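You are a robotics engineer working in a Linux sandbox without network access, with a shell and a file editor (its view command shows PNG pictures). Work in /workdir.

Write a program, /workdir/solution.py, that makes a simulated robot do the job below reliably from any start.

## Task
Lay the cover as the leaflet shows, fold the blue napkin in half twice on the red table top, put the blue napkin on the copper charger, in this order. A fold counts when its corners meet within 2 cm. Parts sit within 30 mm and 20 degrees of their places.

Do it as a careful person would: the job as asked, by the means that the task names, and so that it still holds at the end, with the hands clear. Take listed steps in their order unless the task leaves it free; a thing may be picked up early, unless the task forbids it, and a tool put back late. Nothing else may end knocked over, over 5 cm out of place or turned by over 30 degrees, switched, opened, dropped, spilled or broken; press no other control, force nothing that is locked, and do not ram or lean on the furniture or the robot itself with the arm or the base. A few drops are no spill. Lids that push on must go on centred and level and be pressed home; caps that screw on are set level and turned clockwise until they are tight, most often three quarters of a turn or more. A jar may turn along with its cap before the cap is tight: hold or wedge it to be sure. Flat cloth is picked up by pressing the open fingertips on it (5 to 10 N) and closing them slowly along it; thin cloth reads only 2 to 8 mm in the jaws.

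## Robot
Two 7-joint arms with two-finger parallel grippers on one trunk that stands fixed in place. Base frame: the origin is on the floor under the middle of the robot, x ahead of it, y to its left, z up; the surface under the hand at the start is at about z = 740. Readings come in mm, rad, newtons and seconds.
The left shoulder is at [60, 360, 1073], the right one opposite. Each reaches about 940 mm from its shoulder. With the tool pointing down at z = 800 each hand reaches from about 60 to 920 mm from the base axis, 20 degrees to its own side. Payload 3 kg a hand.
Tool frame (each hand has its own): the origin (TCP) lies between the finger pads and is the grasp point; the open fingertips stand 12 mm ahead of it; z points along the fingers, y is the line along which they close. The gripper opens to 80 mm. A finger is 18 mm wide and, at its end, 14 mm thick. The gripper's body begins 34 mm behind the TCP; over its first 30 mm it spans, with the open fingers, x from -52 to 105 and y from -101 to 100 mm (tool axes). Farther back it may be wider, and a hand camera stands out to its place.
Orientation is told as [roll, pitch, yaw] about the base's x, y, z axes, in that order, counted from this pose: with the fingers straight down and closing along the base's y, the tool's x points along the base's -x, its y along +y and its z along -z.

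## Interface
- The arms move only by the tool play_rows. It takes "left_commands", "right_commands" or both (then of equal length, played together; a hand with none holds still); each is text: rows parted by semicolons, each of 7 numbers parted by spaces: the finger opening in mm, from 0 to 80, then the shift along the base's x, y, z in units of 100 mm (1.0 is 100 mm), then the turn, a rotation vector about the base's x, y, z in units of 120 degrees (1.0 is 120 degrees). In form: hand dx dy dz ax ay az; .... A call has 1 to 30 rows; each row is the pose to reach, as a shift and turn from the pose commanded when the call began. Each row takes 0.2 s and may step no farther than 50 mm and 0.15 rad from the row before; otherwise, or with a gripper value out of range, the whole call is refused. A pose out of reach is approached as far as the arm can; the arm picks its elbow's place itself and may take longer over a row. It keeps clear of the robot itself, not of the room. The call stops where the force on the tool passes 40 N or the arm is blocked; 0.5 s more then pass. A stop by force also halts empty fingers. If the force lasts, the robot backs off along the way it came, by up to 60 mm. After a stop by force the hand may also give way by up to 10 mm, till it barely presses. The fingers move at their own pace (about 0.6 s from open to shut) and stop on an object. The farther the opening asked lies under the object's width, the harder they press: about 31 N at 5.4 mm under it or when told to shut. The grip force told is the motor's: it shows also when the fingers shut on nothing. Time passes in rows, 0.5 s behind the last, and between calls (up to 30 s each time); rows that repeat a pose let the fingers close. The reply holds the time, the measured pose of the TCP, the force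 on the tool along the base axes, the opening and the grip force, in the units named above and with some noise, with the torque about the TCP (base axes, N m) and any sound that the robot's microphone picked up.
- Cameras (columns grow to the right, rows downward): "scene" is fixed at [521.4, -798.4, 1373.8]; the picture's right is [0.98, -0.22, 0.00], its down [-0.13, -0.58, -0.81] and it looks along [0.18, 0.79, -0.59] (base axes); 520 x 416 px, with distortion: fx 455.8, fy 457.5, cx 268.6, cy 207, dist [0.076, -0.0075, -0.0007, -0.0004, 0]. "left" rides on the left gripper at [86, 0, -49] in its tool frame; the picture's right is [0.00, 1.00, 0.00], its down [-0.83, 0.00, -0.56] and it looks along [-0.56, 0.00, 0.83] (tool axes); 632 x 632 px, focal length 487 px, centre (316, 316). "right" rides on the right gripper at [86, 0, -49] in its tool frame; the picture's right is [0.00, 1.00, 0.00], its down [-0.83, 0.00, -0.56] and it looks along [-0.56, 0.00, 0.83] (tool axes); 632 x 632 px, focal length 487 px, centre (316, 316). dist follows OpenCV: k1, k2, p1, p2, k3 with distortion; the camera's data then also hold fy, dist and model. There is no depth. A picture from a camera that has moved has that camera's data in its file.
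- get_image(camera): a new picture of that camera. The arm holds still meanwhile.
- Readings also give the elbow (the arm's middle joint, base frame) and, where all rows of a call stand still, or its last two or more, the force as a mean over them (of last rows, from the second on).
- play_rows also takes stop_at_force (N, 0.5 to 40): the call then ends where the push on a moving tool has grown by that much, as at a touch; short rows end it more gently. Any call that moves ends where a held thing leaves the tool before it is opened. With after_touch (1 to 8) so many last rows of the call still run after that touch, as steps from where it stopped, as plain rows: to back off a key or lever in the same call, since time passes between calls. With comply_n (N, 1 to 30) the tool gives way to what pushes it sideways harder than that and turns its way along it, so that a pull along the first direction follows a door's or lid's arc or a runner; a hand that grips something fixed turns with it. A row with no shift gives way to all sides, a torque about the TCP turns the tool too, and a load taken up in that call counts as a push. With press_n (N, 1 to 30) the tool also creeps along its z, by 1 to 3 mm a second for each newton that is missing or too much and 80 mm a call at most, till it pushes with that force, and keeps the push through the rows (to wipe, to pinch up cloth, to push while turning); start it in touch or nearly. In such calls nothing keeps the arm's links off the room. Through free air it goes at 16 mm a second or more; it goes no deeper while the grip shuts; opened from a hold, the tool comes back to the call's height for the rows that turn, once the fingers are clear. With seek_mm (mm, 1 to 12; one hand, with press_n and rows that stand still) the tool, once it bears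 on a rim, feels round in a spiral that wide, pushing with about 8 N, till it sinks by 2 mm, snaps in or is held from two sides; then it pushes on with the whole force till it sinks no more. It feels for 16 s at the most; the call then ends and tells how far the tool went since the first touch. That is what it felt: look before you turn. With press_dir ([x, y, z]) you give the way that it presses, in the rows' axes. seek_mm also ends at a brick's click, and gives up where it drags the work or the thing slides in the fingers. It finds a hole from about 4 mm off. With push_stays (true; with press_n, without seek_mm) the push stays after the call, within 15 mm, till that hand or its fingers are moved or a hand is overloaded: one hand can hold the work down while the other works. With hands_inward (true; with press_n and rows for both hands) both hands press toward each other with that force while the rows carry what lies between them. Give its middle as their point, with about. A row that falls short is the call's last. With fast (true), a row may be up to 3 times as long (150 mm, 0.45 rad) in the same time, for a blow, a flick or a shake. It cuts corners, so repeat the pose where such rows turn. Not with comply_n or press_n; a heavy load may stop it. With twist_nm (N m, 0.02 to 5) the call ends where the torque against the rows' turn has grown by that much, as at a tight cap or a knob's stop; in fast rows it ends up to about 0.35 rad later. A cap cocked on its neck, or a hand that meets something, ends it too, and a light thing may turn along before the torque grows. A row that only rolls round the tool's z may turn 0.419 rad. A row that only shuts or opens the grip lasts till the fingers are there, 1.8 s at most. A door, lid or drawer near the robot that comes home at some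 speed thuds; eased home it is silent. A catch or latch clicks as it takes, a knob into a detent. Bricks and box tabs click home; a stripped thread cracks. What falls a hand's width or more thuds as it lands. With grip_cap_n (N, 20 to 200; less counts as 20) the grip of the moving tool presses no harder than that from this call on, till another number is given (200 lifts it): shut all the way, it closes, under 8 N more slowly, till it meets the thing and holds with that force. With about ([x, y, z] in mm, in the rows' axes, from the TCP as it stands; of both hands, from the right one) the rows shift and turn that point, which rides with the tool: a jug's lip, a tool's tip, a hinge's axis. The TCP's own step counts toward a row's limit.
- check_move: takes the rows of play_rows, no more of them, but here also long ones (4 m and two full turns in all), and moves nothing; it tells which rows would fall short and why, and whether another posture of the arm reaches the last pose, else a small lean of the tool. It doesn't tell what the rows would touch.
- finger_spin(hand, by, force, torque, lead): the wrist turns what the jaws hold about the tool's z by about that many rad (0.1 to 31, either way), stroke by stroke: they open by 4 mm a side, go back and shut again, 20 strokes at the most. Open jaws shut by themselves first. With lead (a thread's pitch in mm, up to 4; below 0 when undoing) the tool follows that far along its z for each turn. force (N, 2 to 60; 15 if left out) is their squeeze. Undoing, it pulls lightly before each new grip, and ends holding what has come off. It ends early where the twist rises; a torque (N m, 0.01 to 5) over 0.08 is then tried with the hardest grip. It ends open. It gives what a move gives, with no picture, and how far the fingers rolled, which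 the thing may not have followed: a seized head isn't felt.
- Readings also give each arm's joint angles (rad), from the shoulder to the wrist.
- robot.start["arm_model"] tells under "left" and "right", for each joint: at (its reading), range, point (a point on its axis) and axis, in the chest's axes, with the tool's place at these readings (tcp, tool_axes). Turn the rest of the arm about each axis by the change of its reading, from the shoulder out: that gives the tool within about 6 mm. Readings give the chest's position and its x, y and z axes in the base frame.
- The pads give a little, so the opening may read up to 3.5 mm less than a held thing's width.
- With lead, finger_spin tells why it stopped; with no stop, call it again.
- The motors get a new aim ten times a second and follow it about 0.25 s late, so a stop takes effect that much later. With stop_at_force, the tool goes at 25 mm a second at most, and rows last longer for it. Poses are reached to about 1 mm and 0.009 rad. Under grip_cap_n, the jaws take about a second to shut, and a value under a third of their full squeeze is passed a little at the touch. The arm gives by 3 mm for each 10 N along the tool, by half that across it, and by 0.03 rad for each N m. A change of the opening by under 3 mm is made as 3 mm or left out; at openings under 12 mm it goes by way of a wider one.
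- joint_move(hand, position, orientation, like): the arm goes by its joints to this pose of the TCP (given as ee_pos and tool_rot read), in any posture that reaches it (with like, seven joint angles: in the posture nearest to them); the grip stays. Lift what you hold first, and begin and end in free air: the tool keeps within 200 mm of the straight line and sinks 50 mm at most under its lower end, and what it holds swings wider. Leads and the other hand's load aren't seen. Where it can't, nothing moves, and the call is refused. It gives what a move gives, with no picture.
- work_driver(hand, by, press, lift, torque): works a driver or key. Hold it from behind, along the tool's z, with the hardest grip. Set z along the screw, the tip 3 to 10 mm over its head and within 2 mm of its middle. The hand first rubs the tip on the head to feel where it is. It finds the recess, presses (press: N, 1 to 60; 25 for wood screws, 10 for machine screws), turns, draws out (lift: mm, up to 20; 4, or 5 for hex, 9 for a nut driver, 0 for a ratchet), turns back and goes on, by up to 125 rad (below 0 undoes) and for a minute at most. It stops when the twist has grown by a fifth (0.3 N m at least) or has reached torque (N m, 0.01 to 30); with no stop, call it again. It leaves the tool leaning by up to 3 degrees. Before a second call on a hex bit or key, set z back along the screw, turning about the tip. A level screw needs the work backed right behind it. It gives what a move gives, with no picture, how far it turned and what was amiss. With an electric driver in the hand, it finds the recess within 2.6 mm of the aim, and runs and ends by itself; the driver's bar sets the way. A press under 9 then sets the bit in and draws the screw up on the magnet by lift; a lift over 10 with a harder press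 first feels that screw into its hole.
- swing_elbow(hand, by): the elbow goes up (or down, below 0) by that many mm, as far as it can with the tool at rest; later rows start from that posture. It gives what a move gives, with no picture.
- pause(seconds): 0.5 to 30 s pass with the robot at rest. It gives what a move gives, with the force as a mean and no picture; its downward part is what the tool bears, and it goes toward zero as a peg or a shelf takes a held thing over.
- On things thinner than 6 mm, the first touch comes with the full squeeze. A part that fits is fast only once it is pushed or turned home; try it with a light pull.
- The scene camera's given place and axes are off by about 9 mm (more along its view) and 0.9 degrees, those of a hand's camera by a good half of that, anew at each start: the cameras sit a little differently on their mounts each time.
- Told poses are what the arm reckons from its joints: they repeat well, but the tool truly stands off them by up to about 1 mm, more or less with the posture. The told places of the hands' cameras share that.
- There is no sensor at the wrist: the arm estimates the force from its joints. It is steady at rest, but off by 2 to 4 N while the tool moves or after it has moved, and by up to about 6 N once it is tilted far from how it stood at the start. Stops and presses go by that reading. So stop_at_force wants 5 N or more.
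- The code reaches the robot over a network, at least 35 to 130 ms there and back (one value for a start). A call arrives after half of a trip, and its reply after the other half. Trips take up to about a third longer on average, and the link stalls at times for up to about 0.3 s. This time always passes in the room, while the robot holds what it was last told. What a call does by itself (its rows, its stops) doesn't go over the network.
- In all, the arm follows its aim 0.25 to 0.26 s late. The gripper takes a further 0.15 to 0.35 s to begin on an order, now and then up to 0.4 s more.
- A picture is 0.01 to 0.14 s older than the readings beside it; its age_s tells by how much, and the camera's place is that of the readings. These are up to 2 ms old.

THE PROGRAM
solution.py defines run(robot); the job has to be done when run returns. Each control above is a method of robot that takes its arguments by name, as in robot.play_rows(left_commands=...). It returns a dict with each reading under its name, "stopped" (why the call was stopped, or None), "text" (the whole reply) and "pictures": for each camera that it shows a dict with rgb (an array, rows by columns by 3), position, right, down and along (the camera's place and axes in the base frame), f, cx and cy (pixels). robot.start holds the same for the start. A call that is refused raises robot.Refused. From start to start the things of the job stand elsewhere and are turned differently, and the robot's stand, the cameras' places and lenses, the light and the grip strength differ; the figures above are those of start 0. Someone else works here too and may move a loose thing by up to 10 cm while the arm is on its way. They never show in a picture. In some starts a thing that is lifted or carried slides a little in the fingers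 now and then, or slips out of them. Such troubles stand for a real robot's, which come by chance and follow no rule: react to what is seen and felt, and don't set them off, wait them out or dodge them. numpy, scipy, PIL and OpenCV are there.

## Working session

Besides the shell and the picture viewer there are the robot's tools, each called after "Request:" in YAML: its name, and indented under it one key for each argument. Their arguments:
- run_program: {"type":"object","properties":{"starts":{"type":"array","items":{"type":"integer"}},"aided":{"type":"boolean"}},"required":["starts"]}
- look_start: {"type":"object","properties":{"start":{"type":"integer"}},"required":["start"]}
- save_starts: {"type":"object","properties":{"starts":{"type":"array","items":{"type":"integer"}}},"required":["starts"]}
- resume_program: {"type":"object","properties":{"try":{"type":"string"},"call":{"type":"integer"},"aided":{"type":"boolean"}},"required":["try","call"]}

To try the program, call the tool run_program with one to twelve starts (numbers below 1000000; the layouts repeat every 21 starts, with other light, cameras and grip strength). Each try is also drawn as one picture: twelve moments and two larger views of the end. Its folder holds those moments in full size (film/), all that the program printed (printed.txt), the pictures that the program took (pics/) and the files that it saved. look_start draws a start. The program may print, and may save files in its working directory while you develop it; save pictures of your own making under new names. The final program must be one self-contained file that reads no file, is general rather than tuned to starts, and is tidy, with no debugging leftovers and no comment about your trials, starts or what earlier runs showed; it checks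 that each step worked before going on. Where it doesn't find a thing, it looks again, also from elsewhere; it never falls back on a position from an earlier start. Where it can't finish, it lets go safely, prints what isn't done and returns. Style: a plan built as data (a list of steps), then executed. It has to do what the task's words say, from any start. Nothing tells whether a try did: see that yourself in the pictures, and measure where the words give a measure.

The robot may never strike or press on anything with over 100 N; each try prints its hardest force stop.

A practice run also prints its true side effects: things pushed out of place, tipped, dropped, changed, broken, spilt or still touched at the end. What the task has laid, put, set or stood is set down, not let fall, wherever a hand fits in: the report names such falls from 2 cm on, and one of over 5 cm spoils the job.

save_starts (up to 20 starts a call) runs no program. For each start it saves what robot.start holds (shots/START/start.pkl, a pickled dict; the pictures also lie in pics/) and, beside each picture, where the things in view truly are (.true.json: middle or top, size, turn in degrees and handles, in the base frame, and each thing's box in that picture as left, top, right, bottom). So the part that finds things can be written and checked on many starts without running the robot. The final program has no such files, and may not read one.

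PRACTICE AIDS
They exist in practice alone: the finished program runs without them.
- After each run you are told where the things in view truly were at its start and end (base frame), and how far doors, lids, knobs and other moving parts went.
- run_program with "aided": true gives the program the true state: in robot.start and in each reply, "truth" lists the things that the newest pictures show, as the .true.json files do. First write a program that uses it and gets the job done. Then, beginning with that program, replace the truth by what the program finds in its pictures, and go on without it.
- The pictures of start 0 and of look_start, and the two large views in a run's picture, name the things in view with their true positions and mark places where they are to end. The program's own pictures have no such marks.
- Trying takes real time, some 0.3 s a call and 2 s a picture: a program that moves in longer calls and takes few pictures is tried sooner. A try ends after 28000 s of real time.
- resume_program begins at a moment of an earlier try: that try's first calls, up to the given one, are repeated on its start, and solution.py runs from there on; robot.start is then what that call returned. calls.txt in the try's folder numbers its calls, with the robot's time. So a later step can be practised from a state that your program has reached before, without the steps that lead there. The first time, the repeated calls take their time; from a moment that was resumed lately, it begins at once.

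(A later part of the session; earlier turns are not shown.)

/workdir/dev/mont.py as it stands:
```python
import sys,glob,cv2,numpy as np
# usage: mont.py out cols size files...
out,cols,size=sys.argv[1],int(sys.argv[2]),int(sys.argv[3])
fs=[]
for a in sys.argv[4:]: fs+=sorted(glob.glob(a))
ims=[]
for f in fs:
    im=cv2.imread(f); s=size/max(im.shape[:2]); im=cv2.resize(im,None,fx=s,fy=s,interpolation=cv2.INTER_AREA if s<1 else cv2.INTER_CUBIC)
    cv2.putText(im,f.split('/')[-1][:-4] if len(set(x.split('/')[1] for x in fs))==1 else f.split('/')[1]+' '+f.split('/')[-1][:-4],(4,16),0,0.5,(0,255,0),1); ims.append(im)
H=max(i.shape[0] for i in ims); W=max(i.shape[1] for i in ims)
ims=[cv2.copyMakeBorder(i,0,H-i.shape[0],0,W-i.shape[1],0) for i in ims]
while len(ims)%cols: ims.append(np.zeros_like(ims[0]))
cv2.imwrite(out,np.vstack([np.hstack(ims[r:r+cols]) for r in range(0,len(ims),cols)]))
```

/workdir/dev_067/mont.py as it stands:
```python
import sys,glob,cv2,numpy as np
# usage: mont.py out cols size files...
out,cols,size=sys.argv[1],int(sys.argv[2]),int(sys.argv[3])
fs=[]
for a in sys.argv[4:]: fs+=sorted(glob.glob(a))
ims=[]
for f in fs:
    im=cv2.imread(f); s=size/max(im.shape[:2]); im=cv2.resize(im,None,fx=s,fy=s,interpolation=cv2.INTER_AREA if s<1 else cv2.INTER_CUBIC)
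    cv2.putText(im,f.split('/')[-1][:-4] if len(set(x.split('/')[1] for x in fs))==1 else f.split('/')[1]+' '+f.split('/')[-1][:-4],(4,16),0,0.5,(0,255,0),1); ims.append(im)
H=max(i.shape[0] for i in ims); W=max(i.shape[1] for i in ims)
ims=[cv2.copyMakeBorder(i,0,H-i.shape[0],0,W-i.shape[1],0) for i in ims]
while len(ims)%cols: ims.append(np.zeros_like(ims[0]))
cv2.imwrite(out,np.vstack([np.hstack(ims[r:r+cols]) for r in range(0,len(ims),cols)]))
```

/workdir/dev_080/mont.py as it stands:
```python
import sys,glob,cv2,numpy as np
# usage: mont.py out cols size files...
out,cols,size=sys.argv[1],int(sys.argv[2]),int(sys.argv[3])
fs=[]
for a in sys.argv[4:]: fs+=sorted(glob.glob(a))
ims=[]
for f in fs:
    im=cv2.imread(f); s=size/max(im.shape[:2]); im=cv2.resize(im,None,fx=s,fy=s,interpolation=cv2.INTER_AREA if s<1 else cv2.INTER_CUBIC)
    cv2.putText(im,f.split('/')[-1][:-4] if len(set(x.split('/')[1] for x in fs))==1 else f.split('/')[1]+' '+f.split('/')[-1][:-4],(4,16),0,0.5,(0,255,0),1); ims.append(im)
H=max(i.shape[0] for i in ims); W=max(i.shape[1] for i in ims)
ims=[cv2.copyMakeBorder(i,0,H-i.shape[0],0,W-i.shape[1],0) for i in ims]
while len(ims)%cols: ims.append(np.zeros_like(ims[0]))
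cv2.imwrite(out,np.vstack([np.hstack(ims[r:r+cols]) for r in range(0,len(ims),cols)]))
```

```bash
cd /workdir; cat runs/083_start3002/log.txt | cut -c1-220; tail -12 runs/083_start3010/log.txt | cut -c1-400; tail -12 runs/083_start3010/q.txt
```

```text
== 0 look the table over  call 0 T 0
== 1 lay the fork  call 39 T 52
  65 pull fork Spot(xy=array([921., 309.]), yaw=np.float64(-71.04876812670409)) [923, 318, 759, 0, 30, -183] [848, 323, 759, 0, 30, -183]
  91 fork left c81 [853, 312, -70]->[631, 14, 0] lift 85
== 2 lay the spoon  call 67 T 115
  131 spoon left c78 [762, 304, -83]->[610, 60, 0] lift 70
  160 spoon right c62 [609, 62, -1]->[629, -359, 0] lift 42
== 3 lay the glass  call 99 T 181
  187 glass right c68 [730, 101, 0]->[799, -310, 0] lift 70
== 4 lay the favour box  call 114 T 208
  214 favour box right c77 [809, -433, -24]->[810, -41, 0] lift 85
== 5 lay the tea light  call 129 T 237
  247 tea light left c68 [812, 75, 0]->[710, 60, 0] lift 28
  274 tea light right c69 [709, 63, 0]->[844, -170, 0] lift 28
moving the tea light: something is in the way at its place
  299 tea light right c69 [710, 51, 0]->[844, -170, 0] lift 28
   STOP 309.9 stopped in row 6 (right hand): the held thing left the tool; the commanded pose is now the measured one [] {'right': ([729, -90, 786, 0, -10, 16], [844, -170, 786, 0, -10, 0], [349, -301, 1212])}
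moving the tea light: the right hand did not get there (stopped in row 6 (right hand): the held thing left the tool; the commanded pose is now the measured one)
  314 tea light right c40 [763, -80, 0]->[748, -170, 0] lift 56
== 6 spread the napkin  call 184 T 332
  look 340 [[53, 463], [2, 345], [177, 258], [238, 447]] size 186 163 turn -23 miss [16, 26, 19, 10] fill 1.00
    T 340  [[168, 474, 2], [222, 344, 1], [188, 274, 1], [54, 397, 1]] open 0.29 top 56 sides [137, 140, 78, 181] max 200
  take_hem False area 0.27
  corners left [([219, 342], 165, 95, [40, 40], 0.1), ([188, 276], 142, 79, [30, 75], 0.01), ([217, 403], -171, 76, [22, 30], 0.05), ([95, 273], 47, 92, [16, 75], 0.18), ([226, 422], 119, 76, [16, 16], 0.1), ([43, 318], 
  corners left [([323, 375], -163, 94, [30, 75], 0.03), ([251, 449], 175, 97, [22, 30], 0.12), ([182, 240], 121, 84, [55, 75], 0.02)]
  pinch left True [296, 374, -118] 2.3 0.0
  corners right [([176, 237], 119, 86, [75, 75], 0.02), ([88, 265], 35, 105, [16, 75], 0.13)]
  pinch right False [157, 257, 74] 39.7 0.0
  corners right [([184, 229], 112, 82, [30, 75], 0.01)]
  pinch right True [164, 259, 67] 2.3 0.0
  take_corners True area 0.27
  taut 305 [[100, 545], [100, 240]]
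    T 428  [[88, 554, 32], [104, 559, 310], [108, 222, 313], [118, 253, 38]] open 0.05 top 337 sides [302, 278, 337, 276] max 435
  let go [[305, 547], [305, 256]] [2.3, 2.3]
    T 436 held [[18, 569, 4], [318, 563, 30], [318, 238, 32], [24, 243, 4]] open 0.89 top 50 sides [326, 301, 325, 295] max 447
  look 448 [[17, 567], [26, 239], [337, 232], [330, 573]] size 312 334 turn 1 miss [2, 5, 10, 6] fill 0.95
    T 448  [[18, 569, 4], [335, 563, 1], [340, 240, 1], [24, 243, 4]] open 0.91 top 26 sides [326, 317, 323, 316] max 460
== 7 check the cover before folding  call 251 T 448
check the cover before folding: the fork is not to be seen
    T 528 free [[186, 262, 1], [180, 263, 1], [26, 267, 179], [27, 268, 177]] open 0.25 top 181 sides [237, 6, 235, 2] max 239
  open [[160, 403], [158, 282]] [2.3, 2.1] [[-15, -17, -91], [15, -18, 89]]
    T 532 held [[186, 262, 2], [181, 263, 1], [163, 267, 32], [163, 267, 30]] open 0.26 top 35 sides [36, 5, 36, 2] max 38
  look 547 [[19, 433], [17, 265], [184, 263], [188, 429]] size 168 167 turn -1 miss [3, 3, 2, 3] fill 0.99
    T 547  [[186, 262, 1], [181, 263, 1], [183, 265, 5], [182, 265, 4]] open 0.26 top 12 sides [5, 5, 4, 1] max 5
== 10 turn its open side to the edge  call 304 T 547
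  look 548 [[20, 433], [17, 265], [185, 263], [188, 429]] size 168 167 turn -1 miss [3, 4, 2, 3] fill 0.99
    T 548  [[186, 262, 1], [181, 263, 1], [183, 265, 5], [182, 265, 4]] open 0.26 top 12 sides [5, 5, 4, 1] max 5
  look 577 [[-6, 356], [107, 232], [230, 345], [117, 469]] size 167 168 turn 42 miss [4, 2, 3, 3] fill 0.99
    T 577  [[108, 231, 1], [105, 235, 1], [109, 235, 5], [109, 236, 4]] open 0.26 top 11 sides [5, 5, 5, 1] max 5
   STOP 581.9 fell short ['right hand out of reach, approached as far as the arm can: row 17 (row 17: the arm is stretched; short by 27.0 mm and 0.087 rad)'] {'left': ([455, 438, 892, 0, 0, -48], [454, 439, 892, 0, 0, -48], [120, 348, 1394]), 'right': ([661, 177, 898, 0, -2, 127], [670, 202, 892, 0, -2, 132], [306, -146, 1085])}
turn its open side to the edge: the hands did not get there (fell short)
312 558 ([570, 382, 753, 0, 0, -91], [-0.3, 0.5, 0.2, 2.3, -0.3, 0.3, -1.4]) ([537, 173, 754, 0, 0, 89], [0.5, 1.0, 0.5, 1.4, -0.6, 0.8, -0.4]) 
313 565 ([645, 327, 753, 0, 0, -139], [-0.7, 0.9, 0.7, 2.0, -0.9, 0.7, -1.8]) ([483, 228, 753, 0, 0, 40], [0.7, 1.0, 0.3, 1.4, -0.4, 0.8, 0.4]) 
314 567 ([652, 334, 842, 0, 0, -139], [-0.8, 0.7, 0.8, 2.0, -0.7, 0.8, -1.9]) ([475, 221, 843, 0, 0, 41], [0.6, 0.8, 0.4, 1.5, -0.4, 0.9, 0.4]) 
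315 570 ([564, 428, 893, 0, 0, -90], [-1.1, 0.3, 0.9, 2.4, -0.4, 0.6, -1.4]) ([564, 128, 892, 0, 0, 90], [0.3, 0.8, 0.6, 1.6, -0.5, 1.0, -0.5]) 
316 573 ([565, 427, 892, 0, 0, -90], [-1.1, 0.3, 0.9, 2.4, -0.4, 0.6, -1.4]) ([431, -430, 1051, 0, 0, 0], [-0.4, -0.5, 0.2, 2.6, 0.1, 1.0, -0.3]) 
317 577 ([565, 282, 1151, 0, 22, -5], [-0.8, 0.2, 1.1, 1.7, -0.1, 1.7, 0.2]) ([431, -430, 1050, 0, 0, 0], [-0.4, -0.5, 0.2, 2.6, 0.1, 1.0, -0.3]) 
320 578 ([565, 282, 1152, 0, 22, -6], [-0.8, 0.2, 1.1, 1.7, -0.1, 1.7, 0.2]) ([431, -430, 1050, 0, 0, 0], [-0.4, -0.5, 0.2, 2.6, 0.1, 1.0, -0.3]) 
321 582 ([455, 438, 892, 0, 0, -48], [-0.9, -0.1, 0.7, 2.7, 0.2, 0.5, -1.1]) ([661, 177, 898, 0, -2, 127], [0.6, 1.3, 0.5, 0.5, -0.5, 1.4, -1.4]) fell short
322 583 ([455, 438, 893, 0, 0, -47], [-0.9, -0.1, 0.7, 2.7, 0.2, 0.5, -1.1]) ([661, 177, 898, 0, -2, 127], [0.6, 1.3, 0.5, 0.5, -0.5, 1.4, -1.4]) 
323 587 ([455, 438, 892, 0, 0, -47], [-0.9, -0.1, 0.7, 2.7, 0.2, 0.5, -1.1]) ([430, -430, 1051, 0, 0, 0], [-0.5, -0.5, 0.3, 2.6, 0.2, 1.0, -0.3]) 
324 589 ([430, 430, 1050, 0, 0, 0], [-0.9, -0.6, 0.6, 2.6, 0.4, 1.1, -0.5]) ([430, -430, 1050, 0, 0, 0], [-0.5, -0.5, 0.3, 2.6, 0.2, 1.0, -0.3]) 
325 591 ([431, 430, 1050, 0, 0, 0], [-0.1, -0.5, -0.1, 2.6, -0.1, 1.0, -0.1]) ([430, -430, 1050, 0, 0, 0], [-0.5, -0.5, 0.3, 2.6, 0.2, 1.0, -0.3]) 
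```

View /workdir/runs/083_start3002/film.png

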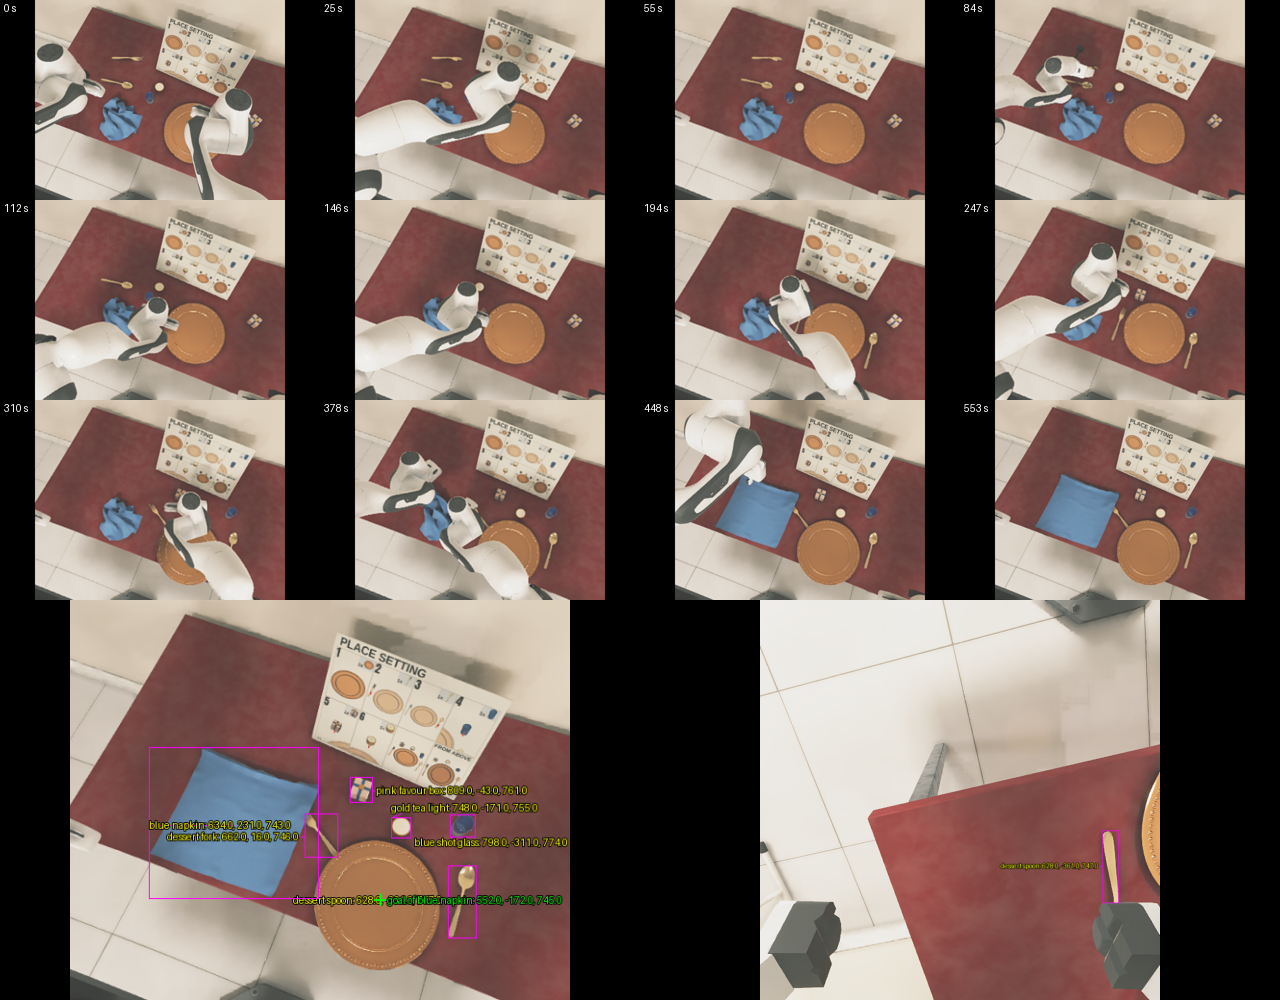

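```bash
cd /workdir; awk '$1>=128 && $1<=186' runs/083_start3002/q.txt | sed -e 's/(\[[^]]*\], \[[^]]*\]) //' | cut -c1-150; sed -n 150,185p runs/083_start3002/calls.txt | cut -c1-260; ls runs/083_start3002/pics | grep png | awk -F_ '$1>140 && $1<190' | tr '\n' ' '
```

```text
128 237 ([723, -63, 947, 0, 0, 14], [0.1, 0.7, 0.4, 1.4, -0.3, 1.1, 0.3]) 
130 240 ([627, -186, 1142, 0, 15, 10], [-0.1, 0.3, 0.5, 1.5, -0.1, 1.7, 0.2]) 
132 244 ([429, -429, 1050, 0, 0, 0], [-0.4, -0.5, 0.2, 2.6, 0.1, 1.0, -0.3]) 
133 247 ([429, -429, 1050, 0, 0, 0], [-0.4, -0.5, 0.2, 2.6, 0.1, 1.0, -0.3]) 
135 251 ([429, -429, 1050, 0, 0, 0], [-0.4, -0.5, 0.2, 2.6, 0.1, 1.0, -0.3]) 
137 254 ([429, -429, 1050, 0, 0, 0], [-0.4, -0.5, 0.2, 2.6, 0.1, 1.0, -0.3]) 
138 256 ([429, -429, 1050, 0, 0, 0], [-0.4, -0.5, 0.2, 2.6, 0.1, 1.0, -0.3]) 
139 256 ([429, -429, 1050, 0, 0, 0], [-0.4, -0.5, 0.2, 2.6, 0.1, 1.0, -0.3]) 
140 259 ([429, -430, 1050, 0, 0, 0], [-0.4, -0.5, 0.2, 2.6, 0.1, 1.0, -0.3]) 
141 261 ([429, -430, 1050, 0, 0, 0], [-0.4, -0.5, 0.2, 2.6, 0.1, 1.0, -0.3]) stopped in row 6 (left hand): 
142 262 ([429, -430, 1050, 0, 0, 0], [-0.4, -0.5, 0.2, 2.6, 0.1, 1.0, -0.3]) 
143 263 ([429, -430, 1050, 0, 0, 0], [-0.4, -0.5, 0.2, 2.6, 0.1, 1.0, -0.3]) 
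144 267 ([429, -430, 1050, 0, 0, 0], [-0.4, -0.5, 0.2, 2.6, 0.1, 1.0, -0.3]) 
146 271 ([429, -430, 1050, 0, 0, 0], [-0.4, -0.5, 0.2, 2.6, 0.1, 1.0, -0.3]) 
147 274 ([663, 44, 960, 0, 10, 20], [0.3, 0.9, 0.5, 1.1, -0.3, 1.4, 0.4]) 
149 278 ([709, 64, 824, 0, -10, 60], [0.2, 1.0, 0.6, 1.3, -0.5, 0.8, -0.2]) 
151 281 ([709, 63, 758, 0, -10, 60], [0.2, 1.2, 0.5, 1.2, -0.6, 0.7, -0.2]) 
152 283 ([709, 63, 758, 0, -10, 60], [0.2, 1.2, 0.5, 1.2, -0.6, 0.7, -0.2]) 
153 284 ([709, 64, 786, 0, -10, 60], [0.2, 1.1, 0.5, 1.2, -0.5, 0.8, -0.2]) 
154 287 ([843, -170, 786, -1, -10, 0], [0.1, 1.2, 0.3, 1.0, -0.4, 0.8, 0.4]) 
155 288 ([843, -170, 780, -1, -10, 0], [0.1, 1.2, 0.2, 1.0, -0.4, 0.8, 0.4]) stopped in row 3 (right hand):
156 289 ([844, -170, 780, 0, -10, 0], [0.1, 1.2, 0.2, 1.0, -0.4, 0.8, 0.4]) stopped in row 3 (right hand):
157 292 ([709, 63, 786, 0, -10, 60], [0.2, 1.1, 0.5, 1.2, -0.5, 0.8, -0.3]) 
158 293 ([710, 63, 786, 0, -10, 60], [0.2, 1.1, 0.5, 1.2, -0.5, 0.8, -0.3]) stopped in row 2 (right hand):
159 294 ([710, 63, 786, 0, -10, 60], [0.2, 1.1, 0.5, 1.2, -0.5, 0.8, -0.3]) stopped in row 3 (right hand):
160 295 ([710, 63, 785, 0, -10, 60], [0.2, 1.1, 0.5, 1.2, -0.5, 0.8, -0.3]) 
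161 296 ([709, 62, 823, 0, -10, 60], [0.2, 1.0, 0.5, 1.3, -0.5, 0.8, -0.3]) 
162 299 ([661, 45, 960, 0, 10, 20], [0.3, 0.8, 0.4, 1.1, -0.3, 1.4, 0.4]) 
164 302 ([710, 50, 824, -1, -10, 45], [0.2, 1.0, 0.5, 1.3, -0.5, 0.8, 0.0]) 
166 306 ([710, 50, 758, 0, -10, 45], [0.3, 1.1, 0.4, 1.3, -0.5, 0.7, 0.0]) 
167 307 ([710, 50, 758, 0, -10, 45], [0.3, 1.1, 0.4, 1.3, -0.5, 0.7, 0.0]) 
168 308 ([710, 50, 786, 0, -10, 45], [0.2, 1.1, 0.4, 1.3, -0.5, 0.7, 0.0]) 
169 310 ([729, -90, 786, 0, -10, 16], [0.1, 0.9, 0.3, 1.6, -0.4, 0.6, 0.4]) stopped in row 6 (right hand):
170 311 ([729, -90, 785, 0, -10, 16], [0.1, 0.9, 0.3, 1.6, -0.4, 0.6, 0.4]) 
171 312 ([728, -90, 823, 0, -10, 16], [0.1, 0.8, 0.3, 1.6, -0.4, 0.6, 0.4]) 
172 314 ([679, -102, 960, 0, 10, 13], [0.1, 0.6, 0.4, 1.5, -0.2, 1.3, 0.3]) 
174 317 ([763, -80, 823, 0, 0, 45], [0.1, 1.0, 0.4, 1.2, -0.4, 1.0, -0.2]) 
176 321 ([764, -80, 759, 0, 0, 45], [0.1, 1.1, 0.4, 1.1, -0.5, 0.9, -0.2]) 
177 322 ([763, -80, 758, 0, 0, 45], [0.1, 1.1, 0.4, 1.1, -0.5, 0.9, -0.2]) 
178 323 ([763, -80, 813, 0, 0, 45], [0.1, 1.0, 0.4, 1.2, -0.4, 1.0, -0.2]) 
179 325 ([748, -170, 814, 0, 0, 30], [-0.0, 0.9, 0.4, 1.5, -0.4, 0.9, -0.0]) 
180 328 ([748, -170, 758, 0, 0, 30], [0.0, 1.0, 0.3, 1.4, -0.4, 0.8, -0.0]) stopped in row 12 (right hand)
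181 329 ([748, -170, 758, 0, 0, 30], [0.0, 1.0, 0.3, 1.4, -0.4, 0.8, -0.0]) 
182 330 ([748, -170, 823, 0, 0, 30], [-0.0, 0.9, 0.4, 1.5, -0.4, 0.9, -0.1]) 
183 332 ([697, -178, 959, 0, 10, 9], [-0.0, 0.6, 0.4, 1.5, -0.2, 1.2, 0.2]) 
185 335 ([698, -178, 959, 0, 10, 9], [-0.0, 0.6, 0.4, 1.5, -0.2, 1.2, 0.2]) 
186 338 ([429, -429, 1050, 0, 0, 0], [-0.4, -0.5, 0.2, 2.6, 0.1, 1.0, -0.3]) 
150 278.1 s get_image
151 281.3 s play_rows
152 282.9 s play_rows
153 283.9 s play_rows
154 286.9 s play_rows
155 288.1 s play_rows
156 289.2 s play_rows
157 291.9 s play_rows
158 293.0 s play_rows
159 294.1 s play_rows
160 295.2 s play_rows
161 296.1 s play_rows
162 299.1 s play_rows
163 299.1 s get_image
164 302.3 s play_rows
165 302.4 s get_image
166 305.5 s play_rows
167 307.2 s play_rows
168 308.2 s play_rows
169 309.9 s play_rows
170 311.4 s play_rows
171 312.4 s play_rows
172 314.1 s play_rows
173 314.2 s get_image
174 317.4 s play_rows
175 317.4 s get_image
176 320.6 s play_rows
177 322.2 s play_rows
178 323.4 s play_rows
179 324.7 s play_rows
180 327.9 s play_rows
181 329.1 s play_rows
182 330.2 s play_rows
183 332.2 s play_rows
184 332.2 s get_image
185 335.3 s play_rows
141_right.png 143_right.png 145_right.png 148_right.png 158_right.png 160_right.png 164_left.png 166_left.png 176_left.png 179_right.png 182_right.png 
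```

```bash
cd /workdir; ls runs/083_start3002/pics | grep png | sort -n | tr '\n' ' ' | cut -c1-1500; ls runs/083_start3002/film; cat dev/p3_parts.py | head -60
```

```text
000_left.png 000_right.png 000_scene.png 001_right.png 004_right.png 007_right.png 009_right.png 011_right.png 014_right.png 016_right.png 020_left.png 022_left.png 024_left.png 027_left.png 029_left.png 032_left.png 034_left.png 038_right.png 041_right.png 043_right.png 047_left.png 051_right.png 055_left.png 059_left.png 069_left.png 071_left.png 084_left.png 088_right.png 092_left.png 095_left.png 105_left.png 109_right.png 112_right.png 123_right.png 126_right.png 128_right.png 130_right.png 141_right.png 143_right.png 145_right.png 148_right.png 158_right.png 160_right.png 164_left.png 166_left.png 176_left.png 179_right.png 182_right.png 196_right.png 198_right.png 207_right.png 209_right.png 219_right.png 223_left.png 224_scene.png 226_left.png 233_left.png 242_right.png 251_right.png 280_scene.png 283_scene.png 289_left.png 290_scene.png 294_right.png 297_left.png 299_left.png 301_left.png 303_left.png 306_left.png 308_left.png 310_left.png 313_right.png 316_left.png 318_left.png 322_right.png 325_left.png 328_right.png 331_left.png 333_left.png 336_right.png 338_right.png 342_left.png 345_right.png 348_left.png 350_left.png 353_right.png 355_right.png 358_left.png 361_right.png 
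00_0s.png
01_25s.png
02_55s.png
03_84s.png
04_112s.png
05_146s.png
06_194s.png
07_247s.png
08_310s.png
09_378s.png
10_448s.png
11_553s.png

# ---------------------------------------------------------------- the parts of the cover

Spot = namedtuple("Spot", "xy yaw")
Part = namedtuple("Part", "height width grip_z symmetry outline")
# A mark is a colour that a part shows (weight above 0) or lacks (below 0) at points of its own frame.
Mark = namedtuple("Mark", "colour points weight")
Pattern = namedtuple("Pattern", "z marks least")

HANDLE = [(-90, 3), (-83, 6.5), (-68, 7), (-40, 5.5), (0, 3.5), (14, 3.2)]
FORK_PROFILE = np.array(HANDLE + [(23, 5), (35, 10.5), (48, 11), (90, 10)])
SPOON_PROFILE = np.array(HANDLE + [(31, 3.5), (36, 11), (46, 17), (60, 19.5), (74, 17), (84, 11), (89, 3)])
GLASS_TOP, GLASS_FOOT = (22.0, 808.0), (17.0, 740.0)       # radius, height


def both_sides(profile):
    return np.vstack([profile, profile[::-1] * [1, -1]])


def square(half):
    return half * np.array([[1.0, 1], [-1, 1], [-1, -1], [1, -1]])


PARTS = {
    "fork": Part(14, 7, 753.5, 360, both_sides(FORK_PROFILE)),
    "spoon": Part(15, 9, 753.5, 360, both_sides(SPOON_PROFILE)),
    "glass": Part(68, 42, 786.0, 0, circle((0, 0), 23, 16)),
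    "favour box": Part(42, 45, 764.0, 90, square(23)),
    "tea light": Part(30, 48, 758.0, 0, circle((0, 0), 24, 16)),
}


def cutlery_pattern(profile, bowl):
    """Gold just inside the outline and none just outside it. Where a bowl has its flanks, only a spoon is gold."""
    stations = np.arange(-87, 88, 3.0)
    half = np.interp(stations, *profile.T)
    inner = both_sides(np.column_stack([stations, np.maximum(half - 3.0, 0.0)]))
    outer = np.vstack([np.column_stack([stations, half + 5.0]), list(itertools.product((-94, 94), (0.5, 2, 3, 4, 6)))])
    flanks = both_sides(np.array(list(itertools.product(range(52, 70, 2), (12.5, 15.5) if bowl else (15.5, 18)))))
    marks = [Mark("gold", inner, 0.62), Mark("gold", flanks, 0.38)] if bowl else \
            [Mark("gold", inner, 1.0), Mark("gold", np.vstack([flanks, -flanks]), -0.8)]
    return Pattern(TABLE_Z + 7, [*marks, Mark("gold", both_sides(outer), -0.8)], 0.76)


def patterns():
    grid = np.moveaxis(np.mgrid[-30:31:2, -30:31:2], 0, 2).reshape(-1, 2).astype(float)
    radius, lid, arms = np.hypot(*grid.T), np.abs(grid).max(axis=1) <= 20, np.abs(grid).min(axis=1)
    return {
        "fork": cutlery_pattern(FORK_PROFILE, bowl=False),
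        "spoon": cutlery_pattern(SPOON_PROFILE, bowl=True),
        "glass": Pattern(804.0, [Mark("cobalt", grid[radius <= 17], 1.0)], 0.7),
        "favour box": Pattern(780.0, [Mark("bluish", grid[lid & (arms <= 2) & (radius > 9)], 0.6),
                                      Mark("pale", grid[lid & (arms >= 6)], 0.4)], 0.78),
        "tea light": Pattern(769.5, [Mark("white", grid[radius <= 20], 1.0),
                                     Mark("white", grid[(radius >= 25.5) & (radius <= 29)], -1.0)], 0.78),
    }


PATTERNS = patterns()
```

```bash
cd /workdir; cat dev/p4_table.py; sed -n 60,160p dev/p3_parts.py
```

```text
# ---------------------------------------------------------------- room on the table

MAP_LOW, MAP_HIGH, CELL = np.array([250.0, -900.0]), np.array([1300.0, 900.0]), 2.5
LEAFLET_HEIGHT, LEAFLET_LEAN = 275.0, 25.0
Grasp = namedtuple("Grasp", "cost pose opening")
Transfer = namedtuple("Transfer", "cost hand pick place goal")
Pull = namedtuple("Pull", "cost hand start end")
AWKWARD = 70.0      # the cost of a grasp that is better avoided


def dense(outline):
    return np.vstack([np.linspace(a, b, 1 + int(length(b - a) / 8), endpoint=False)
                      for a, b in zip(outline, np.roll(outline, -1, axis=0))])


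@functools.lru_cache(maxsize=None)
def gripper_points(opening):
    """Points on the undersides of the fingers and of the hand, in the tool's frame."""
    def slab(xs, ys, z):
        return [(x, y, z) for x in xs for y in ys]

    fingers = []
    for z, thick in ((TIP, 14), (-4, 16), (-20, 23)):
        for side in (-1, 1):
            fingers += slab((-9, 0, 9), side * (opening / 2 + np.linspace(0, thick, 3)), z)
    body = slab(np.linspace(-32, 32, 5), np.linspace(-101, 101, 13), -34)
    body += slab((-52,), np.linspace(-40, 40, 5), -38)
    body += slab(np.linspace(45, 105, 5), (-20, 0, 20), -34) + slab((105,), (-20, 0, 20), -70)
    body += slab((-52, 35), np.linspace(-101, 101, 7), -100)
    for z in (-160, -260):
        body += [(x, y, z) for x, y in circle((0, 0), 60, 12)]
    return np.array(fingers, float), np.array(body, float)


def cells_of(xy):
    cells = np.rint((np.asarray(xy)[..., :2] - MAP_LOW) / CELL).astype(int)
    return np.clip(cells, 0, ((MAP_HIGH - MAP_LOW) / CELL).astype(int) - 1)


def grown(mask, margin):
    return morph(mask, cv2.MORPH_DILATE, 2 * round(margin / CELL) + 1)


class Table:
    """What the pictures have shown of the table: bare top, leaflet, napkin, charger and parts."""

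    def __init__(self):
        size = ((MAP_HIGH - MAP_LOW) / CELL).astype(int)
        self.points = MAP_LOW + CELL * np.moveaxis(np.indices(size), 0, 2)
        self.seen, self.bare, self.cloth = (np.zeros(size, bool) for _ in range(3))
        self.charger = None
        self.spots = {}
        self.ahead = 0.0
        self.edge = None

    def note(self, view):
        pixels = view.project(with_z(self.points, TABLE_Z)).astype(np.float32)
        near = np.linalg.norm(self.points - view.at[:2], axis=2) < 1.6 * (view.at[2] - TABLE_Z)
        seen = view.clear(pixels) & near

        def drawn(mask):
            return cv2.remap(mask.astype(np.uint8), pixels, None, cv2.INTER_NEAREST) > 0

        bare = morph(drawn(~view.off_table()) & seen, cv2.MORPH_OPEN, 3)
        self.cloth |= morph(drawn(cloth_mask(view)) & seen & ~self.bare, cv2.MORPH_OPEN, 9)
        self.cloth &= ~bare
        self.bare |= bare
        self.seen |= seen

    def note_cloth(self, outline):
        self.cloth = self.footprint(self.base(outline))

    def find_edge(self, views):
        """The near edge of the top, from cameras that stand over the top and so see none of its side."""
        points = [np.zeros((0, 2))]
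        for view in views:
            chart = Chart(view, TABLE_Z)
            bare = morph(chart.mask(~view.off_table()), cv2.MORPH_OPEN, 7)
            first, columns = bare.argmax(axis=0), np.arange(bare.shape[1])
            points.append(chart.points[first, columns][(first >= 8) & chart.seen[first - 8, columns]])
        ahead, left = (np.vstack(points) - self.charger - (1.5, 0.0)).T
        if (ahead < 0).sum() < 200:
            return False
        fit = optimize.least_squares(lambda e: ahead - e[0] - e[1] * left, [np.median(ahead[ahead < 0]), 0.0],
                                     loss="cauchy", f_scale=1.5)
        self.edge, self.ahead = fit.x[0], -math.degrees(math.atan(fit.x[1]))
        return (np.abs(fit.fun) < 3).sum() > 200

    def move_charger(self, xy):
        self.edge, self.charger = self.edge and -self.local(xy)[0], xy

    def from_charger(self, ahead, left):
        return placed([ahead, left], Spot(self.charger, self.ahead))

    def base(self, points):
        """Base coordinates of points given as mm in from the near edge and mm left of the charger's middle."""
        return placed(np.asarray(points) + (self.edge, 0.0), Spot(self.charger, self.ahead))

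    def local(self, xy):
        return placed(np.asarray(xy) - self.charger, Spot(0.0, -self.ahead)) - (self.edge, 0.0)

    def on_top(self, xy, inset):
        """Whether points lie that far inside the part of the top that was seen."""
        top = np.zeros(self.bare.shape, np.uint8)
        cv2.fillConvexPoly(top, cv2.convexHull(cv2.findNonZero(morph(self.bare, cv2.MORPH_OPEN, 9).view(np.uint8))), 1)
        return CELL * ndimage.distance_transform_edt(top)[tuple(np.moveaxis(cells_of(xy), -1, 0))] >= inset

    def footprint(self, outline):
        mask = np.zeros(self.bare.shape, np.uint8)
        cv2.fillPoly(mask, [cells_of(outline)[:, ::-1].astype(np.int32)], 1)
        return mask > 0

    def fixtures(self, margin, cloth_height):
        """Heights above the top of the leaflet, the charger and the napkin."""
        behind = self.points[..., 0] > self.charger[0] + CHARGER_RADIUS + 40
        unknown = ~self.bare & behind
        for name, spot in self.spots.items():
            unknown &= ~grown(self.footprint(placed(PARTS[name].outline, spot)), 5)
        leaflet = grown(morph(unknown, cv2.MORPH_OPEN, 25), margin + 2)
        depth = CELL * np.cumsum(leaflet, axis=0)
        heights = np.minimum(depth / math.tan(math.radians(LEAFLET_LEAN)), LEAFLET_HEIGHT)
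        return np.maximum.reduce([heights, self.charger_height(self.points, margin),
                                  cloth_height * grown(self.cloth, margin)])

    def charger_height(self, xy, margin=0.0):
        return np.interp(np.linalg.norm(xy - self.charger, axis=-1),
                         [100 - margin, 112 - margin, 135 - margin, CHARGER_RADIUS + margin], [5, 10, 15, 15], right=0)

    def with_parts(self, heights, spots, margin):
        for name, spot in spots.items():
            heights = np.maximum(heights, PARTS[name].height * grown(
                self.footprint(placed(PARTS[name].outline, spot)), margin))
        return heights

    def heights(self, margin, without=(), cloth_height=60.0):
        others = {n: s for n, s in self.spots.items() if n not in without}
        return self.with_parts(self.fixtures(margin, cloth_height), others, margin)


def headroom(heights, points):
    """How far the lowest of these points stays above what stands under it."""
    return float((points[:, 2] - TABLE_Z - heights[tuple(cells_of(points).T)]).min())


def carried(points, p):
    return p[:3] + points @ tool_axes(p).T


def hand_fits(heights, p, opening):
    fingers, body = gripper_points(opening)
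    return headroom(heights, carried(fingers, p)) > -1.0 and headroom(heights, carried(body, p)) > 2.5


def hand_points(opening):
    return np.vstack(gripper_points(opening))


def path_headroom(heights, points, poses):
    """The least headroom of points of the tool along a path through these poses."""
    steps = [np.linspace(a, b, 2 + int(max(length((b - a)[:3]) / 12, np.abs(b - a)[3:].max() / 5)))
             for a, b in zip(poses, poses[1:])]
    return min(headroom(heights, carried(points, p)) for p in np.vstack([poses[0], *steps]))


class Planner:
    """Chooses how a part gets from where it is to its place."""

    MARGINS = ((12.0, 0.0), (7.0, 12.0), (3.0, 40.0))       # mm kept from other things, and its cost
    PITCHES = (0, -10, 10, -15, -20, 20, -25, -30, 30, 38, 45)

    def __init__(self, table):
        self.table = table
        self.fixtures = [table.fixtures(margin, cloth_height=35.0) for margin, _ in self.MARGINS]

    def maps(self, spots, name):
        others = {n: s for n, s in spots.items() if n != name}
        return [self.table.with_parts(fixed, others, margin) for fixed, (margin, _) in zip(self.fixtures, self.MARGINS)]

    def holds(self, name, picking):
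        """Ways to hold a part: (seat, turn of the hand on it, roll, cost). The seat tells how it sits in the
        fingers: their pitch, their place along it, how far they stay back from its middle, and its turn."""
        symmetry = PARTS[name].symmetry
        for pitch in self.PITCHES:
            if symmetry == 0:
                yield from (((pitch, 0, 0, 0), turn, 0, abs(pitch)) for turn in range(0, 360, 15))
                continue
            skews = (0, -15, 15, -28, 28) if picking else (0,)
            rolls = (0, -7, 7, -13, 13, -18, 18)[:1 if not picking else 3 if symmetry == 360 else 7]
            for along, back in ((0, 0), (-18, 0), (12, 0)) if symmetry == 360 else ((0, 0), (0, 16)):
                for turn in range(0, 360, 180 if symmetry == 360 else 90):
                    seat = (pitch, along, back, turn % symmetry)
                    cost = abs(pitch) + abs(along) + 4 * back
                    yield from ((seat, turn + skew, roll, cost + 2.5 * abs(roll) + 2 * abs(skew))
                                for skew in skews for roll in rolls)

    def grasps(self, name, spot, hand, maps, picking):
        """The cheapest feasible grasp for each way the part can sit in the fingers."""
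        part, best, support = PARTS[name], {}, self.table.charger_height(spot.xy)
        if length(spot.xy - shoulder(hand)[:2]) > 910:
            return best
        rooms = [i for i, heights in enumerate(maps)
                 if picking or headroom(heights, with_z(placed(dense(part.outline), spot), TABLE_Z)) >= 0]
        for seat, turn, roll, cost in sorted(self.holds(name, picking), key=lambda hold: hold[3]) if rooms else ():
            if seat in best and best[seat].cost < cost:
                continue
            p = unwound(hand, pose(placed([seat[1], 0], spot), part.grip_z + support, spot.yaw + turn, seat[0], roll))
            p[:3] -= seat[2] * tool_axes(p)[:, 2]
            if not reachable(hand, raised(p, 3.0)):
                continue
            cost += 0.6 * max(0.0, stretch(hand, p) - 685) + 0.06 * abs(wrist_twist(hand, p) - 20)
            skew = abs(wrap(turn, 90)) if part.symmetry else 0
            span = part.width + (45 if part.symmetry == 90 else 18) * math.sin(math.radians(skew))
            for room in rooms:
                for slack, dear in ((26, 0), (14, 8)) if picking and not roll else ((14, 0),):
                    opening = min(80.0, span + slack)
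                    fingers = carried(gripper_points(opening)[0], p)
                    floor = self.table.charger_height(fingers[:, :2], self.MARGINS[room][0]) if support else 0.0
                    q = raised(p, max(0.0, (TABLE_Z + floor + 1.2 - fingers[:, 2]).max()))
                    total = cost + dear + self.MARGINS[room][1]
                    if (seat not in best or total < best[seat].cost) and hand_fits(maps[room], q, opening):
                        best[seat] = Grasp(total, q, opening)
        return best

    def picks(self, name, spots):
        maps = self.maps(spots, name)
        return {hand: self.grasps(name, spots[name], hand, maps, True) for hand in HANDS}

    def direct(self, name, picks, goal, maps):
        """The cheapest single pick and place, or None."""
        options = []
        for hand in HANDS:
            places = self.grasps(name, goal, hand, maps, False) if picks[hand] else {}
            options += [Transfer(picks[hand][s].cost + places[s].cost + 40, hand, picks[hand][s], places[s], goal)
                        for s in places if s in picks[hand]]
        return min(options, key=lambda t: t.cost, default=None)

    def free_spots(self, name, maps, start, goal):
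        """Roomy spots on the top, those least out of the way first."""
        grid = self.table.points[::8, ::8].reshape(-1, 2)
        grid = grid[self.table.on_top(grid, 55) & (grid[:, 0] < 880)]
        yaws = {0: (0,), 90: (start.yaw, goal.yaw), 360: goal.yaw + np.arange(-90, 61, 30)}
        spots = [Spot(xy, yaw) for xy in grid for yaw in yaws[PARTS[name].symmetry]
                 if length(xy - start.xy) > 40 and length(xy - goal.xy) > 60]
        outline = dense(PARTS[name].outline)
        spots = [s for s in spots if headroom(maps[0], with_z(placed(outline, s), TABLE_Z)) >= 0]
        inside = self.table.on_top(np.array([placed(outline, s) for s in spots]), 30).all(axis=1)
        return sorted((s for s, ok in zip(spots, inside) if ok),
                      key=lambda s: length(s.xy - start.xy) + length(s.xy - goal.xy) + abs(s.xy[0] - 650))

    def by_way_of(self, name, spots, picks, goal, candidates, enough):
        """Pairs of transfers through the first few candidate spots that serve, the cheapest first."""
        maps, pairs = self.maps(spots, name), []
        for spot in candidates[:80]:
            first = self.direct(name, picks, spot, maps)
            second = first and self.direct(name, self.picks(name, {**spots, name: spot}), goal, maps)
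            if second:
                pairs.append([first, second])
            if len(pairs) == enough:
                break
        return sorted(pairs, key=total_cost)

    def route(self, name, goal, spots):
        """One transfer, or two by way of a spot that both grasps can serve; None if there is no way."""
        maps, picks = self.maps(spots, name), self.picks(name, spots)
        givers = [hand for hand in HANDS if picks[hand]]
        takers = [hand for hand in HANDS if self.grasps(name, goal, hand, maps, False)]
        awkward = cheapest(picks) > (AWKWARD if length(spots[name].xy - goal.xy) > 60 else 1000.0)
        pull = takers and awkward and PARTS[name].symmetry == 360 and self.pull(name, spots, maps)
        if pull or not givers or not takers:
            return pull or None
        single = self.direct(name, picks, goal, maps)
        options = [[single]] if single else []
        if single is None or single.cost > 120:
            between = [s for s in self.free_spots(name, maps, spots[name], goal)
                       if all(min(length(s.xy - shoulder(h)[:2]) for h in hands) < 785 for hands in (givers, takers))]
            options += self.by_way_of(name, spots, picks, goal, between, 6)
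        return min(options, key=total_cost, default=None)

    def pull(self, name, spots, maps):
        """Cutlery that is hard to grasp where it lies is drawn nearer under the shut fingertips."""
        spot, outline = spots[name], dense(PARTS[name].outline)
        hand = min(HANDS, key=lambda h: length(spot.xy - shoulder(h)[:2]))
        inward = bearing(shoulder(hand)[:2] - spot.xy)
        for distance, swing in itertools.product((75, 60, 45, 100, 30), (0, -25, 25, -50, 50)):
            way = distance * heading(inward + swing)
            line = [Spot(spot.xy + share * way, spot.yaw) for share in np.linspace(0.3, 1, 5)]
            if any(headroom(maps[2], with_z(placed(outline, s), TABLE_Z)) < 0 for s in line):
                continue
            for along, pitch, skew in itertools.product((-10, -40, 45, -65), (20, 30, 38), (0, -20, 20)):
                start = unwound(hand, pose(placed([along, 0], spot) - 3 * heading(inward), 0, inward + skew, pitch))
                start[:3] += (0, 0, TABLE_Z + 4) - tool_axes(start) @ (-9.0, 0.0, TIP)
                end = start + [*way, 0, 0, 0, 0]
                if all(reachable(hand, p) and hand_fits(maps[2], p, 0.0) for p in np.linspace(start, end, 5)):
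                    cost = cheapest(self.picks(name, {**spots, name: line[-1]}))
                    if cost < cheapest(self.picks(name, spots)) - 25:
                        return [Pull(200.0, hand, start, end)]
                    break
        return None

    def next_move(self, name, goals, later):
        """(part, transfer) that brings this part nearer its place. Parts that come later go aside
        first where they are in its way, or where it would shut them in."""
        spots = self.table.spots
        later = [n for n in later if n in spots]
        legs = self.route(name, goals[name], spots)
        if legs:
            for other in later:
                if not any(self.picks(other, {**spots, name: goals[name]}).values()):
                    transfer = self.set_aside(other, goals)
                    if transfer:
                        return other, transfer
            return name, legs[0]
        for away in [(n,) for n in later] + list(itertools.combinations(later, 2)):
            if self.route(name, goals[name], {n: s for n, s in spots.items() if n not in away}):
                for other in away:
                    transfer = self.set_aside(other, goals)
                    if transfer:
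                        return other, transfer
        raise Trouble("no way to bring the %s to its place" % name)

    def set_aside(self, name, goals):
        """A transfer to a spot clear of the other parts and of their places, or None."""
        spots = self.table.spots
        maps, picks = self.maps(spots, name), self.picks(name, spots)
        givers = [hand for hand in HANDS if picks[hand]]
        gap = 135 if PARTS[name].height > 45 else 60
        wanted = np.vstack([placed(dense(PARTS[n].outline), s)
                            for n, s in [*goals.items(), *spots.items()] if n != name])
        clear = [s for s in (self.free_spots(name, maps, spots[name], goals[name]) if givers else ())
                 if np.linalg.norm(wanted - s.xy, axis=1).min() > gap
                 and min(length(s.xy - shoulder(hand)[:2]) for hand in givers) < 790]
        transfers = (self.direct(name, picks, spot, maps) for spot in clear[:80])
        return min(itertools.islice(filter(None, transfers), 6), key=lambda t: t.cost, default=None)


def cheapest(picks):
    return min((grasp.cost for grasps in picks.values() for grasp in grasps.values()), default=math.inf)


def total_cost(transfers):
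    return sum(transfer.cost for transfer in transfers)


def colour(view, name):
    """How surely each pixel shows that colour, from 0 to 1."""
    def above(values, level, softness=0.04):
        return np.clip(0.5 + (values - level) / (2 * softness), 0, 1)

    green, blue = view.green, view.blue
    bright = above(view.light, 1.15 * np.median(view.light[~view.off_table()]), 8.0)
    return {
        "gold": lambda: np.maximum(above(green, -0.24) * above(-blue, 0.0, 0.02) * bright, above(-blue, 0.21)),
        "pale": lambda: above(green, -0.32) * above(-blue, -0.02) * bright,
        "white": lambda: above(green, -0.15) * above(blue, -0.22, 0.02) * above(-blue, -0.07) * bright,
        "bluish": lambda: above(green, -0.12) * above(blue, 0.05),
        "cobalt": lambda: above(green, -0.1) * above(blue, 0.28),
    }[name]()


def placed(points, spot):
    """Points of a part's own frame, where they lie on the table."""
    return spot.xy + np.asarray(points) @ np.array([heading(spot.yaw), heading(spot.yaw + 90)])


def match_pattern(view, name):
    """The spot where the view shows most of a part's pattern, and how much of it."""
    marks, symmetry, chart = PATTERNS[name].marks, PARTS[name].symmetry, Chart(view, PATTERNS[name].z)
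    layers = {c: chart.draw(colour(view, c)) * chart.seen for c in {mark.colour for mark in marks}}
    smooth = {c: cv2.GaussianBlur(layer, (0, 0), 1.4) for c, layer in layers.items()}
    reach = int(max(np.linalg.norm(mark.points, axis=1).max() for mark in marks) / 2) + 2
    best = (-math.inf, None)
    for yaw in np.arange(0, max(symmetry, 1), 10 if symmetry < 360 else 5):
        kernels = {c: np.zeros((2 * reach + 1,) * 2, np.float32) for c in layers}
        for mark in marks:
            cells = np.rint(placed(mark.points / 2, Spot(reach, yaw))).astype(int)
            np.add.at(kernels[mark.colour], tuple(cells.T), mark.weight / len(cells))
        score = sum(cv2.filter2D(smooth[c][::2, ::2], -1, kernels[c], borderType=cv2.BORDER_CONSTANT) for c in layers)
        cell = np.unravel_index(score.argmax(), score.shape)
        if score[cell] > best[0]:
            best = (score[cell], np.array([*(chart.origin + 2 * np.array(cell)), yaw]))

    def share(x, images):
        return sum(m.weight * chart.value(images[m.colour], placed(m.points, Spot(x[:2], x[2]))).mean() for m in marks)

    simplex = best[1] + np.vstack([np.zeros(3), 2.0 * np.eye(3)])
    x = optimize.minimize(lambda x: -share(x, smooth), best[1], method="Nelder-Mead",
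                          options={"initial_simplex": simplex, "xatol": 0.1, "fatol": 1e-3}).x
    spot = Spot(x[:2], wrap(x[2], symmetry) if symmetry else 0.0)
    in_view = chart.value(chart.seen, placed(np.vstack([mark.points for mark in marks]), spot)).mean() > 0.93
    return spot, share(x, layers) * in_view


def fit_glass(view, near):
    """The middle of an upright glass whose outline fits the blue patch near that point, or None."""
    chart = Chart(view, GLASS_TOP[1], near - 110, near + 110)
    body = morph(chart.mask((view.green > -0.27) & (view.blue > -0.07)), cv2.MORPH_OPEN, 5)
    outlines = [o for o in blobs(body, 800) if cv2.pointPolygonTest(o, (110, 110), False) > 0]
    if not outlines:
        return None
    points = chart.place(outlines[0])
    radii, heights = np.linspace(GLASS_TOP, GLASS_FOOT, 15).T
    shrink = (view.at[2] - GLASS_TOP[1]) / (view.at[2] - heights)

    def outside(centre):
        middles = view.at[:2] + (centre - view.at[:2]) * shrink[:, None]
        return (np.linalg.norm(points[:, None] - middles, axis=2) - radii * shrink).min(axis=1)

    away = heading(bearing(near - view.at[:2]))
    fits = [optimize.least_squares(outside, near + d * away, loss="cauchy", f_scale=1.5) for d in (0, 15, 30)]
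    fit = min(fits, key=lambda f: f.cost)
    return Spot(fit.x, 0.0) if (np.abs(fit.fun) < 3).sum() > 80 else None


def find_part(view, name):
    """Where the view shows a part, whole and the right way up, or None."""
    spot, share = match_pattern(view, name)
    if share < PATTERNS[name].least:
        return None
    if name == "glass":
        spot = fit_glass(view, spot.xy)
    if spot is None:
        return None
    outline = with_z(placed(PARTS[name].outline, spot), PATTERNS[name].z)
    return spot if view.clear(view.project(outline)).all() else None


def still_there(view, name, spot):
    """Whether a close view, which may show only some of a part, shows it at that spot."""
    points = np.linspace((-80, 0), (80, 0), 33) if PARTS[name].symmetry == 360 else circle((0, 0), 13, 12)
    sideways = np.linspace(-9, 9, 7)[:, None, None] * [0, 1]
    pixels = view.project(with_z(placed(points + sideways, spot), PATTERNS[name].z))
    seen = view.clear(pixels).all(axis=0)
    covered = view.sample(view.off_table().astype(float), pixels).max(axis=0) > 0.5
    return seen.sum() < len(points) / 4 or covered[seen].mean() > 0.85


def cloth_mask(view):
    return (view.green > -0.06) & (view.green + view.blue > 0.08) & (view.blue > 0.0) & (view.blue < 0.33)
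```

```bash
cd /workdir; P=runs/083_start3002/pics; python dev/mont.py tmp/a.png 4 400 $P/179_right.png $P/182_right.png $P/196_right.png $P/198_right.png $P/207_right.png $P/209_right.png $P/219_right.png runs/083_start3002/film/08_310s.png
```

```text
(no output)
```

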